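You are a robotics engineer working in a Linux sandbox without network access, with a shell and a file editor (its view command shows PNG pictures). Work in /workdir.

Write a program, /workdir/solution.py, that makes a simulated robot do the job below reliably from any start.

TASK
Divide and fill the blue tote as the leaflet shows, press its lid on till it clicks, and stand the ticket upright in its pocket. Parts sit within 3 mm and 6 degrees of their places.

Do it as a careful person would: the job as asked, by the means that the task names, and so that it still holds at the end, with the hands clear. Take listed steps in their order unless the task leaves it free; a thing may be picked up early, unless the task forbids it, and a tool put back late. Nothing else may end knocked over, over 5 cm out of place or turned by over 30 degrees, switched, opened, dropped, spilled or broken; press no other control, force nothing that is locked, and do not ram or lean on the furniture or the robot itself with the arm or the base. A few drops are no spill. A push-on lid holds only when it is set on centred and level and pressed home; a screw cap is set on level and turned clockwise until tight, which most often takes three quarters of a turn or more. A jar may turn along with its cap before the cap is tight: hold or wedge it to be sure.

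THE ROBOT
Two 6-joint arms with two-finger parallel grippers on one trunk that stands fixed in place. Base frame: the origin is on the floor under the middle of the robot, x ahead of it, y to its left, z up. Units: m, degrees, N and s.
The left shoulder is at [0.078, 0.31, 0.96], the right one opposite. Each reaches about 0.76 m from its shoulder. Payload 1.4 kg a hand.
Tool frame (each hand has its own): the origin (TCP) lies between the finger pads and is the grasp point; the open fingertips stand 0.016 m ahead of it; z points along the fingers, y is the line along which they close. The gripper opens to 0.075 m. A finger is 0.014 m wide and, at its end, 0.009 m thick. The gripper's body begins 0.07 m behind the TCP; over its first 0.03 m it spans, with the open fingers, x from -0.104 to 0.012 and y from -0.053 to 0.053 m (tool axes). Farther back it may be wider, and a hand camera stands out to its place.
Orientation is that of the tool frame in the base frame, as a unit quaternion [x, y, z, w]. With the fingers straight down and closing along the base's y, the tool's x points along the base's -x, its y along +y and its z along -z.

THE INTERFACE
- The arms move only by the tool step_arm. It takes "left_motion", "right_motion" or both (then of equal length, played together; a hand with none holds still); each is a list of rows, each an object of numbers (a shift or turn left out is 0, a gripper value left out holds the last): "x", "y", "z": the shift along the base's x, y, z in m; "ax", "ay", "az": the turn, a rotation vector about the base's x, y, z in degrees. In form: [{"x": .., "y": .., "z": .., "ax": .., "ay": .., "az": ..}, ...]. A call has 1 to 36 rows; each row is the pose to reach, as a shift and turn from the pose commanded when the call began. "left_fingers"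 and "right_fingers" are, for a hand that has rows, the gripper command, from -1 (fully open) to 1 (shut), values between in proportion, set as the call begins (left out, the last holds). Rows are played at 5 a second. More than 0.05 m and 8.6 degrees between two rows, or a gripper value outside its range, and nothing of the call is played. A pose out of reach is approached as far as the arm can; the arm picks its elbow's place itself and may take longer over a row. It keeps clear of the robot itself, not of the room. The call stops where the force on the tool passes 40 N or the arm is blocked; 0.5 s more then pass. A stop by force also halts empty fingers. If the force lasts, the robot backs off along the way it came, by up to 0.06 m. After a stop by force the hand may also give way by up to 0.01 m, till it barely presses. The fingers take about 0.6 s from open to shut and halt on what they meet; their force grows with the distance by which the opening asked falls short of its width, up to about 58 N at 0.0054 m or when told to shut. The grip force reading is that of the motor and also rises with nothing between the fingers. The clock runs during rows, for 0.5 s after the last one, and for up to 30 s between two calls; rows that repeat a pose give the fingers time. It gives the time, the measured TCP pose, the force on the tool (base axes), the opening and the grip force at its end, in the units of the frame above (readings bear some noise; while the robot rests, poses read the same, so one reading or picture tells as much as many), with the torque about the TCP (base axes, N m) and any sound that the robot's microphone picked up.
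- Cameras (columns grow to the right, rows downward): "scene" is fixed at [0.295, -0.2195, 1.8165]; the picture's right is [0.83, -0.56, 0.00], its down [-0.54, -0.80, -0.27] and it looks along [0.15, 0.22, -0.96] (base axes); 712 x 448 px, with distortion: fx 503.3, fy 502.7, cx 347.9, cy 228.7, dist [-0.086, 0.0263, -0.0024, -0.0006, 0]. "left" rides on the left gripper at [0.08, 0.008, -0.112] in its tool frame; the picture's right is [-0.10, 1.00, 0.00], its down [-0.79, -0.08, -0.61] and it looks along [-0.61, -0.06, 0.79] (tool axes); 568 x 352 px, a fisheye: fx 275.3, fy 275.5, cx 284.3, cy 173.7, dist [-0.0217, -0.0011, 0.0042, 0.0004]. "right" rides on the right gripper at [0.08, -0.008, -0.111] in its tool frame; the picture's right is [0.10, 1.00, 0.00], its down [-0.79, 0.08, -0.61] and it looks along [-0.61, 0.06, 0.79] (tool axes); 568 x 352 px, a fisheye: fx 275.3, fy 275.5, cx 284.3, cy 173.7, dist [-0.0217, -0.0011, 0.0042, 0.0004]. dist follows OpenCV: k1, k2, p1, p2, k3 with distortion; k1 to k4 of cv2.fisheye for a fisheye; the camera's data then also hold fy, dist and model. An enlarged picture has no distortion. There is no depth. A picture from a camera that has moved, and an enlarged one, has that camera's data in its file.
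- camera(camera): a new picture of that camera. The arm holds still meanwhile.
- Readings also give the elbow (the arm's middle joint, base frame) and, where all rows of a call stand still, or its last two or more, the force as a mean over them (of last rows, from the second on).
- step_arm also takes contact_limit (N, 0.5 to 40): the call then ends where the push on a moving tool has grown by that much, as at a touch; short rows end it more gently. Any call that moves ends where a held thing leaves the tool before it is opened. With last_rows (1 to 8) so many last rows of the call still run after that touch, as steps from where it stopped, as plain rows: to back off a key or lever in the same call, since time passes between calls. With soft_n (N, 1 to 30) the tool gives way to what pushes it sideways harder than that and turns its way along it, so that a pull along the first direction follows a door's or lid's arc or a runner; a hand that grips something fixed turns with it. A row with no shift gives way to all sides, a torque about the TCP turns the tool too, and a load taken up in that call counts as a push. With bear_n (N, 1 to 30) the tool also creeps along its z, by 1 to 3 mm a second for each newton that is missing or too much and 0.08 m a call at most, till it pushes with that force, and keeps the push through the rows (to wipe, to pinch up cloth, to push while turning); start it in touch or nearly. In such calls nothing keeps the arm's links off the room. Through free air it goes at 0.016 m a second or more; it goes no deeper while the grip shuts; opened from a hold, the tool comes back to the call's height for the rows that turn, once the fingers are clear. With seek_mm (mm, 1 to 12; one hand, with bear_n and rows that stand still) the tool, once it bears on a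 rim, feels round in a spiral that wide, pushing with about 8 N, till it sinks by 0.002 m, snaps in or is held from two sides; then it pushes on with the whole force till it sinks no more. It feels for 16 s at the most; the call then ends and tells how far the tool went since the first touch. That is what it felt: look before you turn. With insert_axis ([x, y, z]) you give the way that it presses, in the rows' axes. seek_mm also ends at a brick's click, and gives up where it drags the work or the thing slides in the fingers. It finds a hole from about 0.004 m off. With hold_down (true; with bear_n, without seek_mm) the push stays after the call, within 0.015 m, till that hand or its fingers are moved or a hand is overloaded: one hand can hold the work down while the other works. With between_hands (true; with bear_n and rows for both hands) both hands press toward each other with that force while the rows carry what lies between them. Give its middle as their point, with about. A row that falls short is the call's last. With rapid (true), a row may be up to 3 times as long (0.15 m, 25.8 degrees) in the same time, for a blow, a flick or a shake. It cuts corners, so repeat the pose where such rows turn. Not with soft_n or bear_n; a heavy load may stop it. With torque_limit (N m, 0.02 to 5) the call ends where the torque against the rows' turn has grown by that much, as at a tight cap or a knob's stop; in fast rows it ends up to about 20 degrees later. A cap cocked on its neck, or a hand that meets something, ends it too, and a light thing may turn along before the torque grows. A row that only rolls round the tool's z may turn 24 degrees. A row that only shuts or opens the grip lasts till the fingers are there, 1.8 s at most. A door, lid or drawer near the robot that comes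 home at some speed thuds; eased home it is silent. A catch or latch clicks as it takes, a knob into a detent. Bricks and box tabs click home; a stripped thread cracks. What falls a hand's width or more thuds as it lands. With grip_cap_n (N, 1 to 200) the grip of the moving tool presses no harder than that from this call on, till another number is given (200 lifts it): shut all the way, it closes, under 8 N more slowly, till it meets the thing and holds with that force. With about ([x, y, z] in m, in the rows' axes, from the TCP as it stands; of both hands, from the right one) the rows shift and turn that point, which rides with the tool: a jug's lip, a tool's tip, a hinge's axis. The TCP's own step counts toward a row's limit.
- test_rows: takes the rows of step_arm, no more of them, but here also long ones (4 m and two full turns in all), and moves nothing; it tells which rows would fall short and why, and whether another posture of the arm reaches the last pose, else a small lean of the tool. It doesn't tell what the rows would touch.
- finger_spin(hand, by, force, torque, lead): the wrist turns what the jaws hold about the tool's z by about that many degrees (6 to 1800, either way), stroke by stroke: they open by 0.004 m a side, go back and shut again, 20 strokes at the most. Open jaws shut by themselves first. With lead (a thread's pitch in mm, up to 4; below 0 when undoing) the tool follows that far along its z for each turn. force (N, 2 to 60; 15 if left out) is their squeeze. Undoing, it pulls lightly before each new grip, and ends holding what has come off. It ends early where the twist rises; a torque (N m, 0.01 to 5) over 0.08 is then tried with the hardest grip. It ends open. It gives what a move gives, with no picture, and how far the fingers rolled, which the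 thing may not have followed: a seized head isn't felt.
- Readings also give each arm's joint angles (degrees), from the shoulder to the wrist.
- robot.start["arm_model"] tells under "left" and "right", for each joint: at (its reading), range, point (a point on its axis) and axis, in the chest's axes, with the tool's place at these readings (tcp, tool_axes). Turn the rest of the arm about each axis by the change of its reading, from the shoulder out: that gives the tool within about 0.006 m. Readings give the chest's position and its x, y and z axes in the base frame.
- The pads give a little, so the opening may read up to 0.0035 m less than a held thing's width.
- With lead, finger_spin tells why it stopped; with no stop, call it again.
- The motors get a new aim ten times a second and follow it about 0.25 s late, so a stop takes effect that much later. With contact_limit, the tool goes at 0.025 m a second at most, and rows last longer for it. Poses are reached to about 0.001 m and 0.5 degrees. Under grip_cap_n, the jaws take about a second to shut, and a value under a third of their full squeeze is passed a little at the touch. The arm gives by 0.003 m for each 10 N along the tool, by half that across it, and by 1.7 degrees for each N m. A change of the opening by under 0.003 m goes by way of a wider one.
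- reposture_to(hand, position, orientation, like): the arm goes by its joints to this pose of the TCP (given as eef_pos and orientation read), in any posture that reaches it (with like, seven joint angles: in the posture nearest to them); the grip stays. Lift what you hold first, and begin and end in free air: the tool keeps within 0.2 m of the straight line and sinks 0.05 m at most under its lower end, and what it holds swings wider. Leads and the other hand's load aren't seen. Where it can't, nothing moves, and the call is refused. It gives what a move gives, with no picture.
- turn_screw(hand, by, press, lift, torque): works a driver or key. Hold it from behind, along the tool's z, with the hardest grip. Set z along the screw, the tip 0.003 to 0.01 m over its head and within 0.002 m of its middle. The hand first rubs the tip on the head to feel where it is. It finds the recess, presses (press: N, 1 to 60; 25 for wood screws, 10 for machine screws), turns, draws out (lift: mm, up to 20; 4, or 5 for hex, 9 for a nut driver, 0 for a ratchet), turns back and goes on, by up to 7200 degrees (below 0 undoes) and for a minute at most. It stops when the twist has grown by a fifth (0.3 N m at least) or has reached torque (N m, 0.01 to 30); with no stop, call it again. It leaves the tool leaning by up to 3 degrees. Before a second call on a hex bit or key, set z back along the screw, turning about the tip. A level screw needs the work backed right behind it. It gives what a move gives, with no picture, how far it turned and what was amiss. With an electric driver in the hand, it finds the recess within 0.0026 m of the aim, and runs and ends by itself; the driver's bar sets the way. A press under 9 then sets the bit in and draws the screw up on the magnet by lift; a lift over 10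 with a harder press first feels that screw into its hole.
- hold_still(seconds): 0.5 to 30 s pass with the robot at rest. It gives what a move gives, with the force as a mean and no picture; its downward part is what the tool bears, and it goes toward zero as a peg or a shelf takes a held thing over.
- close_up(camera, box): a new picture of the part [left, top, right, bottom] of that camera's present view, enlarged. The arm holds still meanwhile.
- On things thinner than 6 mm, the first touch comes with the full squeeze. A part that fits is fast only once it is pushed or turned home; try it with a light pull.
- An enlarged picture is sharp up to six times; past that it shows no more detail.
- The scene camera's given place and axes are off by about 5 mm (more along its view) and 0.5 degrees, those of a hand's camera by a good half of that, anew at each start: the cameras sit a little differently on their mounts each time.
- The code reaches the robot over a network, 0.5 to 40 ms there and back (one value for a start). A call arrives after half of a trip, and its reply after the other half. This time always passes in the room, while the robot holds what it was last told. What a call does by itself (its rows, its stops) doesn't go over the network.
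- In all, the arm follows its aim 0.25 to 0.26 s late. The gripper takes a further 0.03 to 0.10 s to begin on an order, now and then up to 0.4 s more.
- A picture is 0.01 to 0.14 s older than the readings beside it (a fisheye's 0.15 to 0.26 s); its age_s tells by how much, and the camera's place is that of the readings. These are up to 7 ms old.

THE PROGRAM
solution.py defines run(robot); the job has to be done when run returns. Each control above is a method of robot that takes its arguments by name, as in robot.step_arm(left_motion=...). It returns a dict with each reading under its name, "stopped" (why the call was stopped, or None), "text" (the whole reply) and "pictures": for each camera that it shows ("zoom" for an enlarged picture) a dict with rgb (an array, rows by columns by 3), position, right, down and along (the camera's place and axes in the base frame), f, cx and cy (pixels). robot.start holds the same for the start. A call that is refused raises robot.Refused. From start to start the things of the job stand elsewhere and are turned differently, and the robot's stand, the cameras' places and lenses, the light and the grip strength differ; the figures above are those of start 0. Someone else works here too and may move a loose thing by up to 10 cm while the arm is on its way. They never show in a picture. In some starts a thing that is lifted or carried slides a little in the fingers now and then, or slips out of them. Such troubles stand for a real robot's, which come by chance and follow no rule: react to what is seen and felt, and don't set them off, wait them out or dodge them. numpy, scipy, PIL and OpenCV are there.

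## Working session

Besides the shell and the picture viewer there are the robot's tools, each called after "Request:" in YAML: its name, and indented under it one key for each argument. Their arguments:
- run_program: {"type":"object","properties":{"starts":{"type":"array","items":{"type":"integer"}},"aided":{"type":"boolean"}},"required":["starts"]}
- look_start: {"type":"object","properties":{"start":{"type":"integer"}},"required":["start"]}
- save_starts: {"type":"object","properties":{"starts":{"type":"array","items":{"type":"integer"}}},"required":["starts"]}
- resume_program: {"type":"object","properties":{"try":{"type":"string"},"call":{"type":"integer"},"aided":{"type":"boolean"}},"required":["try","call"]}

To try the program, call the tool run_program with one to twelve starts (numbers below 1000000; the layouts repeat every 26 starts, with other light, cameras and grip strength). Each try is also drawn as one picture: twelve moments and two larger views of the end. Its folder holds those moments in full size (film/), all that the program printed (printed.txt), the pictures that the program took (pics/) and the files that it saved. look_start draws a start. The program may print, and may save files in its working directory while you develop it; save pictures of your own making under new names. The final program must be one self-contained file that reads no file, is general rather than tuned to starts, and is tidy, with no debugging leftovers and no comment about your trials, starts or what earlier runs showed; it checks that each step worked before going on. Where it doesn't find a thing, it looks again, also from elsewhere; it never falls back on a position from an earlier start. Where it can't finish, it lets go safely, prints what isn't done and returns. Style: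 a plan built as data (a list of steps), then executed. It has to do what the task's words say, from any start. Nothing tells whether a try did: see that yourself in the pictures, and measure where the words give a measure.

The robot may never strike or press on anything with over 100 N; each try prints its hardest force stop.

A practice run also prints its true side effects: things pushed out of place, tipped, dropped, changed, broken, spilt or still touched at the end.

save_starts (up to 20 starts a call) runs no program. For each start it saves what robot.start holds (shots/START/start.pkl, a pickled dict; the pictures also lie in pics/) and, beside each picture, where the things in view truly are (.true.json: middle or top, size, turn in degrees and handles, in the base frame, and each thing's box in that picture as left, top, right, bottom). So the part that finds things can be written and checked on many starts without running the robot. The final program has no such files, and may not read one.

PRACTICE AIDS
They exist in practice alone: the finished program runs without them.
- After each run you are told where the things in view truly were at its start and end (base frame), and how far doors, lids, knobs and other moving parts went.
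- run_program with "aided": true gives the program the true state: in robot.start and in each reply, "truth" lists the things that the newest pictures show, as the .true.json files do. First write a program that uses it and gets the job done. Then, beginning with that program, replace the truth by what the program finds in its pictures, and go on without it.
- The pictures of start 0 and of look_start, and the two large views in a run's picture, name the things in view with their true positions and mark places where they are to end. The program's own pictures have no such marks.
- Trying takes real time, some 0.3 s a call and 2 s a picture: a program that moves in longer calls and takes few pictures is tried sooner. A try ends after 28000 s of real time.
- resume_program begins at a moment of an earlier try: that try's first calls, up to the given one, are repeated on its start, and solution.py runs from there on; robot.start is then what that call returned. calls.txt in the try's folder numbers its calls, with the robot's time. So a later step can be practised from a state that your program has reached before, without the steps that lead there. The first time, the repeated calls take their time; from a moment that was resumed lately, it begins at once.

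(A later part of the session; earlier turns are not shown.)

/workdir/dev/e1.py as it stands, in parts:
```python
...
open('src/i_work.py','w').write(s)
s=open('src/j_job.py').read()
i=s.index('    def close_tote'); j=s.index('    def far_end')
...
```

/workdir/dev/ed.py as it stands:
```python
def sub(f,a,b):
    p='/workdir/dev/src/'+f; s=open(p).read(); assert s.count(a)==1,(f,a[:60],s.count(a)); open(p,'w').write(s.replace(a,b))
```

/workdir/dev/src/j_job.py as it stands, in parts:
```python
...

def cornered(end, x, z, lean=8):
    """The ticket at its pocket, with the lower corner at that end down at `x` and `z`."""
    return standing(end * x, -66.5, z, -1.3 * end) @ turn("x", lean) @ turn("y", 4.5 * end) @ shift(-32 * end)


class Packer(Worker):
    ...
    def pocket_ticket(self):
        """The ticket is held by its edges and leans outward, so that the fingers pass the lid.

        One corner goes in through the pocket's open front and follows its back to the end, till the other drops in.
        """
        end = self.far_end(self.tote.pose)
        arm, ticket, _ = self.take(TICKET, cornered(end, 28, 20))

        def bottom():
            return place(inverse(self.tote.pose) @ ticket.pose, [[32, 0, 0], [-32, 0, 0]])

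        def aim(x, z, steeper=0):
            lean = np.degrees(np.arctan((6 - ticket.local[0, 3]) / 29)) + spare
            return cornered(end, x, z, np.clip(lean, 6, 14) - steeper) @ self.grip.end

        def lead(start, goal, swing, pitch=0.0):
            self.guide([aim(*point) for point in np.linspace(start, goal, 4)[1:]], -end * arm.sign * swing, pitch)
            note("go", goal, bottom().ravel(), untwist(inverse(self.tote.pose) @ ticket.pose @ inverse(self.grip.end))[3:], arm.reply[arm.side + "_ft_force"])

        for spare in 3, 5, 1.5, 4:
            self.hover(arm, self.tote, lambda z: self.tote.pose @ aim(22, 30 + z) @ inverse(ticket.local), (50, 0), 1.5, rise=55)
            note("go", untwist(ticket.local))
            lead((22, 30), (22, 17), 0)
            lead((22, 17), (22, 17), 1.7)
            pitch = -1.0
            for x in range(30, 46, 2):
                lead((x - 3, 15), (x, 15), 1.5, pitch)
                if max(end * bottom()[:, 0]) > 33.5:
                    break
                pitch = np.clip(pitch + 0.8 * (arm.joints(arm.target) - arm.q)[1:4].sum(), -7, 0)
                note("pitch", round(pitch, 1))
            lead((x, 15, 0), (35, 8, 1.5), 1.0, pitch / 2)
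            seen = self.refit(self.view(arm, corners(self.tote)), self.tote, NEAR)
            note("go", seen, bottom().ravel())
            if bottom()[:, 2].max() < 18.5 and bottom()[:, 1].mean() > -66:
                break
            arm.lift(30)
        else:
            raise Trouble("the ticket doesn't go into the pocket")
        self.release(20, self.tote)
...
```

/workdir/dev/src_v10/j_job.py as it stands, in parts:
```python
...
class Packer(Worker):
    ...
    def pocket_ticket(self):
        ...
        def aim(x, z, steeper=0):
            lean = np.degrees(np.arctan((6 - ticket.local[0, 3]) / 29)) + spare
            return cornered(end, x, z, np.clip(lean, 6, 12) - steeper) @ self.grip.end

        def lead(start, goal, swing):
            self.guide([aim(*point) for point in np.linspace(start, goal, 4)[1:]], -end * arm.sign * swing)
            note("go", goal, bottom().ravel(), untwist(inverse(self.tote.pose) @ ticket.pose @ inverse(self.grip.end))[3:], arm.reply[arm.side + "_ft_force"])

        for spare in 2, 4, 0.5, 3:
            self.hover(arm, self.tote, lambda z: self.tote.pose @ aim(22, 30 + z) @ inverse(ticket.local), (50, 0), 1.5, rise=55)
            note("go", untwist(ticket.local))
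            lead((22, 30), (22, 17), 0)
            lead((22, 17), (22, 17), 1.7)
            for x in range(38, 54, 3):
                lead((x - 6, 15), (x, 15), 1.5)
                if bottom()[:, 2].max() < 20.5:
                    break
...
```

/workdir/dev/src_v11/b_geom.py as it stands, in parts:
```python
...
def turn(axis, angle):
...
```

```bash
cd /workdir/dev; python3 t72.py 046; for s in 215 206 229; do echo == $s; awk '/TAKE ticket/{f=1} f' ../runs/046_start$s/notes.txt | grep -v " miss \| hover \|pitch" | head -32 | cut -c1-110; done
```

```text
046_206 x2.2 -- lean 10.5 true 12 y -62.6 z 19,17 x 25 n6 | -- lean 12.4 true 14 y -64.7 z 18,17 x 27 n8 | OK lean 8.7 true 10 y -62.7 z 19,18 x 27 n7
046_215 x2.2 OK lean 10.8 true 10 y -62.0 z 18,16 x 22 n8
046_229 x2.4 -- lean 10.2 true 11 y -60.1 z 19,18 x 25 n7 | -- lean 12.2 true 13 y -62.4 z 19,18 x 26 n8 | OK lean 8.7 true 10 y -60.7 z 19,17 x 23 n7
== 215
#435 TAKE ticket left 0 4.6
#440 down [-0.6 -0.7  1.   0.2  0.1  0. ] 0.5
#441 width 62.7
#447 go [   2.2   -0.    43.   126.9 -126.9   -0.9]
#448 go (22, 17) [-21.  -66.2  17.8  42.8 -65.8  22.5] [10.8 -4.2  0.7] [0.1, 0.6, 3.2]
#449 go (22, 17) [-21.  -62.   17.4  42.8 -62.3  22.1] [10.3 -4.2  0.1] [2.3, 2.5, 3.1]
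#450 go (30, 15) [-21.7 -62.1  16.1  42.  -62.6  22.1] [10.2 -5.4  0.1] [-0.5, 2.9, 4.3]
#451 go (32, 15) [-22.3 -62.2  16.1  41.4 -62.6  22. ] [10.2 -5.3  0.1] [-1.0, 4.1, 5.0]
#452 go (34, 15) [-23.4 -62.3  16.   40.4 -62.7  21.9] [10.2 -5.3  0.1] [-3.6, 3.6, 4.7]
#453 go (36, 15) [-23.9 -62.4  15.3  39.8 -62.7  21.7] [10.2 -5.8  0.2] [-1.8, 5.4, 5.2]
#454 go (38, 15) [-25.6 -62.3  15.3  38.1 -62.9  21.7] [ 9.9 -5.8 -0. ] [-3.4, 5.3, 5.4]
#455 go (40, 15) [-30.3 -62.4  15.2  33.5 -63.   21.2] [10.  -5.4 -0.1] [-3.3, 3.3, 6.1]
#456 go (42, 15) [-31.7 -62.2  15.2  32.  -62.9  21. ] [ 9.8 -5.2 -0.2] [-4.1, 4.9, 6.8]
#457 go (44, 15) [-35.  -62.5  13.3  28.8 -63.3  18.6] [ 9.8 -4.8 -0.3] [-4.2, 4.1, 3.9]
#458 go (35, 8, 1.5) [-34.2 -62.4  11.4  29.7 -62.9  15.8] [ 9.4 -4.  -0.2] [0.7, 1.6, 5.3]
#459 go True [-32.5 -62.2  12.4  31.3 -62.7  16.8]
#464 PLACED ticket True [-0.7 -0.3  1.8  0.  -0.  -0.2] 0.0
== 206
#417 TAKE ticket left 0 4.5
#422 down [-0.8  1.3  0.9 -0.2 -0.2  0.2] 0.9
#423 width 62.6
#431 go [   2.2   -0.5   42.9  126.9 -126.9   -0.9]
#432 go (22, 17) [-41.5 -66.   23.3  22.3 -66.4  18.7] [10.5  4.1 -0.7] [1.0, 0.6, 3.3]
#433 go (22, 17) [-40.8 -63.   22.7  23.1 -62.6  18.2] [10.6  4.  -0. ] [-0.1, -2.3, 3.5]
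#434 go (30, 15) [-38.5 -61.8  22.   25.3 -60.7  16.8] [10.4  4.7  0.5] [-4.6, 0.1, 3.5]
#435 go (32, 15) [-37.4 -62.2  22.6  26.3 -61.1  16.9] [10.6  5.2  0.5] [-3.8, 1.1, 3.5]
#436 go (34, 15) [-37.1 -62.3  22.2  26.6 -61.3  16.2] [10.7  5.5  0.4] [-4.9, 1.6, 3.9]
#437 go (36, 15) [-36.  -62.4  22.2  27.7 -61.4  16.3] [10.5  5.3  0.4] [-3.9, -1.0, 5.0]
#438 go (38, 15) [-32.6 -62.5  21.6  31.1 -61.3  16.1] [10.4  5.1  0.6] [-5.6, 2.0, 4.6]
#439 go (40, 15) [-28.6 -63.   20.2  35.2 -61.8  14.9] [10.1  4.8  0.7] [-6.8, 2.4, 4.1]
#440 go (35, 8, 1.5) [-30.  -62.3  17.9  33.8 -61.3  12.8] [10.1  4.7  0.5] [0.9, -3.1, 5.4]
#441 go True [-31.7 -63.1  18.6  32.1 -62.5  13.4]
#448 go [   2.3   -0.6   42.8  126.9 -126.9   -0.9]
#449 go (22, 17) [-41.8 -67.   22.9  22.  -67.2  18. ] [12.4  4.3 -0.7] [1.1, -0.8, 3.2]
#450 go (22, 17) [-40.2 -65.   23.1  23.7 -64.7  18.5] [12.4  4.1 -0.1] [1.2, -4.0, 5.0]
#451 go (30, 15) [-37.  -62.1  22.2  26.8 -60.9  17.2] [12.6  4.6  0.5] [-3.2, 0.5, 2.4]
#452 go (32, 15) [-36.4 -62.3  21.7  27.3 -61.2  16.4] [12.7  4.9  0.5] [-5.0, 1.7, 3.4]
#453 go (34, 15) [-35.8 -61.9  21.7  27.9 -60.7  16.2] [12.7  5.   0.5] [-3.5, 0.2, 3.8]
#454 go (36, 15) [-34.8 -62.2  21.7  28.9 -61.1  16. ] [12.8  5.1  0.4] [-5.7, 0.8, 4.5]
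#455 go (38, 15) [-33.5 -62.4  21.4  30.3 -61.4  15.7] [12.7  5.2  0.4] [-5.7, 0.7, 4.1]
#456 go (40, 15) [-32.7 -62.8  21.4  31.  -61.7  15.5] [12.8  5.5  0.5] [-5.9, 1.7, 5.6]
#457 go (42, 15) [-31.8 -62.9  21.1  31.9 -61.7  15. ] [12.7  5.5  0.5] [-6.6, 1.1, 5.7]
#458 go (44, 15) [-30.2 -62.7  21.2  33.4 -61.2  15.1] [12.6  5.6  0.7] [-7.5, 1.1, 5.5]
#459 go (35, 8, 1.5) [-30.4 -62.3  18.5  33.4 -61.3  13.6] [12.1  4.5  0.5] [-0.8, -2.6, 5.9]
#460 go True [-32.5 -63.1  19.7  31.3 -62.3  14.7]
#467 go [   2.2   -0.5   42.8  126.9 -126.9   -0.8]
#468 go (22, 17) [-39.6 -66.3  23.8  24.2 -67.2  19.1] [ 8.7  4.2 -1.1] [1.1, 0.1, 2.4]
#469 go (22, 17) [-38.8 -63.1  23.6  25.  -62.7  19. ] [ 8.8  4.1 -0. ] [-1.4, -2.4, 4.3]
#470 go (30, 15) [-36.5 -61.9  22.8  27.3 -61.1  17.6] [8.9 4.7 0.3] [-3.5, 1.7, 3.7]
#471 go (32, 15) [-36.4 -62.   22.5  27.4 -61.2  16.8] [9.1 5.1 0.3] [-4.2, 0.8, 4.0]
== 229
#416 TAKE ticket left 0 4.6
#421 down [-0.1 -0.8 -0.2  0.4 -0.1  0.1] 0.1
#422 width 62.5
#428 go [   2.4   -0.2   44.2  126.6 -126.6   -1.4]
#429 go (22, 17) [-39.4 -65.3  23.7  24.4 -65.9  19.2] [10.2  4.  -0.9] [0.5, 0.7, 2.3]
#430 go (22, 17) [-39.8 -60.5  23.5  24.  -60.1  19. ] [10.2  4.   0. ] [-1.5, -0.5, 2.1]
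#431 go (30, 15) [-38.5 -60.9  23.1  25.3 -60.5  17.8] [10.2  4.7 -0. ] [-5.2, 1.1, 4.3]
#432 go (32, 15) [-38.1 -61.   23.   25.6 -60.5  17.2] [10.2  5.2 -0.1] [-4.5, 1.2, 3.9]
#433 go (34, 15) [-37.2 -61.4  22.9  26.5 -61.   16.7] [10.1  5.5 -0.1] [-2.6, -0.3, 5.2]
#434 go (36, 15) [-36.4 -61.4  22.5  27.3 -61.   16.2] [10.1  5.6 -0.1] [-4.6, 1.0, 4.7]
#435 go (38, 15) [-34.9 -61.6  22.5  28.8 -61.1  16.4] [10.1  5.5 -0. ] [-5.8, 2.5, 6.0]
#436 go (40, 15) [-32.9 -61.1  22.5  30.8 -60.5  16.6] [10.1  5.3  0.1] [-6.7, 3.0, 4.9]
#437 go (42, 15) [-29.3 -61.9  19.9  34.4 -61.   14.1] [10.   5.2  0.3] [-8.1, 3.4, 3.4]
#438 go (35, 8, 1.5) [-30.  -61.5  18.4  33.8 -60.6  13.2] [9.9 4.8 0.4] [-0.2, -2.1, 6.0]
#439 go True [-31.5 -62.7  18.9  32.3 -62.3  13.5]
#446 go [   2.4   -0.3   44.   126.7 -126.7   -1.3]
#447 go (22, 17) [-41.1 -65.6  23.8  22.7 -66.1  19. ] [12.2  4.2 -1. ] [0.6, 0.2, 2.4]
#448 go (22, 17) [-41.4 -62.8  23.5  22.4 -62.4  18.8] [12.2  4.3 -0.2] [-1.1, -1.6, 3.8]
#449 go (30, 15) [-38.2 -60.7  23.4  25.6 -59.9  18. ] [12.2  4.9  0.2] [-4.5, 1.7, 3.1]
#450 go (32, 15) [-38.3 -60.6  23.2  25.4 -59.9  17.7] [12.2  5.   0.2] [-4.6, 1.9, 3.2]
#451 go (34, 15) [-38.1 -60.7  23.   25.7 -59.8  17.3] [12.3  5.2  0.2] [-4.4, 2.2, 4.7]
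#452 go (36, 15) [-37.2 -60.8  22.8  26.5 -59.9  16.6] [12.3  5.6  0.2] [-5.3, 2.5, 3.7]
#453 go (38, 15) [-35.2 -61.3  22.8  28.5 -60.5  16.5] [12.2  5.7  0.2] [-5.3, 2.0, 3.7]
#454 go (40, 15) [-33.8 -61.5  22.6  30.  -60.5  16.6] [12.2  5.5  0.3] [-4.8, 2.9, 6.0]
#455 go (42, 15) [-31.2 -61.7  22.4  32.5 -60.8  16.5] [12.2  5.4  0.2] [-6.8, 2.8, 6.2]
#456 go (44, 15) [-29.3 -61.8  20.8  34.4 -60.5  15.1] [12.1  5.2  0.7] [-8.4, 3.6, 4.3]
#457 go (35, 8, 1.5) [-30.3 -61.6  19.4  33.6 -60.5  14.7] [12.   4.3  0.5] [-0.4, -2.5, 6.1]
#458 go True [-31.4 -63.   19.5  32.4 -62.2  14.5]
#463 go [   2.4   -0.3   43.9  126.8 -126.8   -1.1]
#464 go (22, 17) [-41.4 -65.9  24.1  22.4 -66.8  19.2] [ 8.7  4.4 -1.1] [0.2, -0.2, 2.6]
#465 go (22, 17) [-41.6 -60.9  23.2  22.2 -60.7  18.4] [ 8.6  4.3 -0.1] [-1.9, -2.2, 3.2]
#466 go (30, 15) [-40.9 -61.   23.1  22.8 -60.6  17.2] [ 8.6  5.3 -0. ] [-4.3, 1.3, 4.7]
```

```bash
cd /workdir/dev; cat > e2.py <<'EOF'
from ed import sub
sub('j_job.py','''def cornered(end, x, z, lean=8):''','''def cornered(end, x, z, lean=8, roll=4.5):''')
sub('j_job.py','turn("y", 4.5 * end)','turn("y", roll * end)')
sub('j_job.py','''        def aim(x, z, steeper=0):''','''        def aim(x, z, righted=0):''')
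sub('j_job.py','np.clip(lean, 6, 14) - steeper)','np.clip(lean, 6, 13) - 1.5 * righted, 4.5 - 3 * righted)')
sub('j_job.py','lead((x, 15, 0), (35, 8, 1.5), 1.0, pitch / 2)','lead((x, 15, 0), (35, 9, 1), 1.0, pitch / 3)')
sub('j_job.py','for spare in 3, 5, 1.5, 4:','for spare in 2, 4, 0.5, 3:')
sub('j_job.py','for x in range(30, 46, 2):','for x in range(30, 50, 2):')
sub('j_job.py','''follows its back to the end, till the other drops in.
''','''follows its back to the end, till the other drops in.
        The wrist is pitched against the drag, which would drive that corner down and wedge it.
''')
EOF
python3 e2.py; cat src/*.py | awk '{print length}' | sort -n | awk '{a[NR]=$1} END{print a[NR], a[int(NR*.99)], a[int(NR*.95)], a[int(NR*.9)]}'; grep -n '.\{131,\}' src/*.py | grep -v 'note(' | cut -c1-200
```

```text
158 130 116 106
src/d_vision.py:211:        matches = [self.match(group, guess, spread, others, grazing) for grazing in ((0, 0.2) if group[0][0].colour == "blue" else (0,))]
src/f_world.py:72:                   np.ravel([[50, 50, 1.5, 0.8, 0.8, 20] if thing.shape is TOTE else [50, 50, 0.3, 0.1, 0.1, 20] for thing in starts])]
src/g_scene.py:62:            poses = [arm.viewpoint(point, distance + 2 * more, arm.radial(point) + swing, tilt + more) for more in range(0, 40, 5)]
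src/g_scene.py:99:            return [(view, match if cosines[view] > 0 else match.flipped()) for view, match in found.items() if abs(cosines[view]) > 0.98]
src/h_plan.py:34:        return [Hold(tip_at(0, 0, np.clip(20 + tilt / 2, 40, 45), heading, tilt), width, min(width + 22, OPEN), cost + abs(tilt - 28) / 25)
src/h_plan.py:85:        return min(((effort(arm, pose @ way @ hold.pose, width, obstacles, reserve), way) for way in symmetries(thing.shape, pose)),
src/i_work.py:5:SURE = {TOTE: 0.6, CLOSED: 0.5, LID: 0.6, RACK: 0.45, LONG: 0.5, SHORT: 0.5, TICKET: 0.35, SLEEVE: 0.35, FERRULE: 0.35, SPACER: 0.35}
src/i_work.py:18:    low, high = ([-shape.radius] * 2 + [0], [shape.radius] * 2 + [60]) if shape in TUBES else (shape.low.min(0), shape.high.max(0))
src/i_work.py:69:            moves = [pads @ turn("y", swing) @ shift(z=-slide) @ inverse(pads) for swing in (0, -15, 15) for slide in (0, 8, 16, 24)]
src/i_work.py:73:            match = max([match] + [other for other in slipped if other.score > enough and other.points > 45], key=lambda m: m.score)
src/i_work.py:91:            for _, match in self.spot(views, group, floor, area if floor <= RACK_FLOOR else self.tote.position[:2] + [[-75], [75]], others):
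src/i_work.py:213:        others = [(other.shape, other.pose) for other in self.things if other.base is None and other not in (self.rack, self.tote)]
src/i_work.py:243:            if points[:, 0].max() <= far and clearance(points, others) > 22 and (thing is self.lid or apart(spot, self.berth) > 160):
src/j_job.py:39:            return abs(move[1]) / 40 + abs(wrap(arm.radial(home) + yaw - bearing(self.tote.pose[:, 0]))) / 180 + abs(wrap(2 * yaw)) / 100
src/j_job.py:42:        for move, yaw in sorted(itertools.product(moves, [side + yaw for side in (0, 180) for yaw in range(-20, 21, 5)]), key=lambda way: bother(*way)):
src/j_job.py:71:        hold = max(holds(TOTE), key=lambda hold: len(sweep(hold)) - effort(arm, tote.pose @ hold.pose, hold.opening, self.others(tote)))
```

```bash
cd /workdir/dev; grep -n '.\{121,130\}' src/*.py | grep -v '.\{145,\}' | grep -v 'note(' | awk -F: '{l=$0; sub(/^[^:]*:[^:]*:/,"",l); if (length(l)>120 && length(l)<=130) print}' | cut -c5-200
```

```text
c_shapes.py:140:TOTE = Blocks("tote", "blue", [(-66, 66, -57.5, -54.5, 0, 44), (-66, 66, 54.5, 57.5, 0, 44), (-66, -63, -57.5, 57.5, 0, 44),
d_vision.py:143:            border = [(along * axis + sign * tube.radius * side, sign * side) for along in (-20, 0, 20) for sign in (-1, 1)]
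d_vision.py:217:        matches = [self.fit([(End(divider), inverse(pads))], pose @ pads, (1.5 * scale, 0.02, 0.1, 0.02, 2.5 * scale, 0.02))
e_arm.py:24:        camera[:3, :3] = Rotation.from_matrix(np.transpose([self.lens[k] for k in ("right", "down", "along")])).as_matrix()
e_arm.py:79:            if self.reply["stopped"] or any(words in self.reply["text"] for words in ("commanded pose now", "out of reach")):
e_arm.py:92:            if np.linalg.norm(moves[:, :3], axis=1).max() <= step and np.linalg.norm(moves[:, 3:], axis=1).max() <= ROW_TURN:
e_arm.py:94:        return [backward(self.sign, shift(z=max(0, z - pose[2, 3])) @ pose).clip(JOINT_LOW - OVERRUN, JOINT_HIGH + OVERRUN)
e_arm.py:154:                return self.play([backward(self.sign, self.aim)] * (3 if force == FULL_FORCE else 7), width, grip_cap_n=force)
f_world.py:79:        errors = [weight @ untwist(inverse(poses[thing]) @ view.eye @ relative) for view, relative, thing, weight in seen]
g_scene.py:58:        """Pictures of a point from several sides, each given as a swing, a tilt and a distance; more slanted if it is far."""
g_scene.py:64:                if arm.margin(pose) >= 0 and pose[2, 3] > 880 and np.hypot(*(pose[:3, 3] - arm_base(arm.sign))[:2]) > 170:
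g_scene.py:115:                 if match.points > 110 and match.merit > 0.3 and clearance([match.pose[:3, 3] + [0, 0, 10]], bodies) > 8]
h_plan.py:28:        across = [Hold(tip_at(4, 0, z, 0, tilt), width, width + gap, abs(tilt - 105) / 25 + abs(z - 30) / 16 + 40 / gap, 16)
h_plan.py:76:    room = min(14, points[:, 2].min() - TABLE, np.hypot(*points[points[:, 2] < 930, :2].T).min(initial=999) - TRUNK_RADIUS,
i_work.py:82:        rests = [(self.group(thing), np.eye(4), MAT if thing is self.tote else RACK_FLOOR if thing is self.rack else TABLE)]
i_work.py:94:                afloat = floor > RACK_FLOOR and apart(match.pose, self.tote.pose) > 85 or abs(match.pose[2, 3] - floor) > 20
i_work.py:96:                    afloat |= clearance(place(pose, [[0, 0, 30], [0, 0, 45], [0, 0, 60]]), others) > thing.shape.radius + 8
i_work.py:99:                    if clearance(place(pose, [[0, 0, 45 if thing is self.lid else thing.shape.height / 2]]), others) > 8:
i_work.py:106:            found += self.traces(self.circle(arm, thing.position, [side], 150), thing, thing.position[:2] + [[-200], [200]])
i_work.py:115:        if thing.shape in TUBES and tilt_of(pose) < 15 and np.abs(place(inverse(self.tote.pose), pose[:3, 3])[:2]).max() < 55:
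i_work.py:148:            self.hover(arm, thing.base or thing, lambda z: shift(z=z) @ thing.gripped @ aim, (60, 28), 2.0, hold.opening)
i_work.py:218:        return max((best_grip([self.left], Thing(SHORT, rack @ levelled(part.local, 0)), tote @ goal, others, RESERVE).cost
i_work.py:226:        costs = [max(self.short_cost(pose, self.tote.pose), 6) if arm.margin(pose @ hand) > -3 else np.inf for pose in places]
i_work.py:249:        for (stop, goal), grip in zip(stops, best_grips(self.arms, thing, (stop for stop, _ in stops), self.others(thing))):
i_work.py:289:        self.hover(arm, self.tote, lambda z: self.tote.pose @ shift(z=z) @ goal @ inverse(thing.local), heights, tolerance)
i_work.py:312:            steer = np.clip(steer + [0.65, 0.55, 0.4] * (wanted - self.offset(self.grip.thing, goal)[:3]), [-4, -4, -9], 4)
i_work.py:318:        slide = (-1.2, 0, 5), (-1.2, 0.5, 0.5), (0.3, 1, -0.5), (1.8, 1, -1.5), (1.8, 0.5, -5), (0.6, 0, -8), (0, 0, -12)
i_work.py:340:        """Set the held thing down where it came from or, if that was in the tote or aslant, on the nearest free spot."""
j_job.py:58:        later = [(FILLED, self.tote.pose)] + [(shape, pose) for shape, pose in self.others(self.lid) if shape not in TUBES]
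j_job.py:100:            elif abs(stray) < 3 and (height := self.lower(goal, [(0, aside, z) for z in (20, 15, 10, 5, -1, -3)])) < 16.5:
k_run.py:11:    *[(f"slot in a {shape.name}", Packer.slot_divider, shape, goal) for shape in (LONG, SHORT) for goal in PLACES[shape]],
k_run.py:12:    *[(f"stand a {shape.name} in its cell", Packer.stand_tube, shape, goal) for shape in TUBES for goal in PLACES[shape]],
k_run.py:38:    print("Not done: " + "; ".join(undone) if undone else "The tote is filled and shut, and the ticket stands in its pocket.")
```

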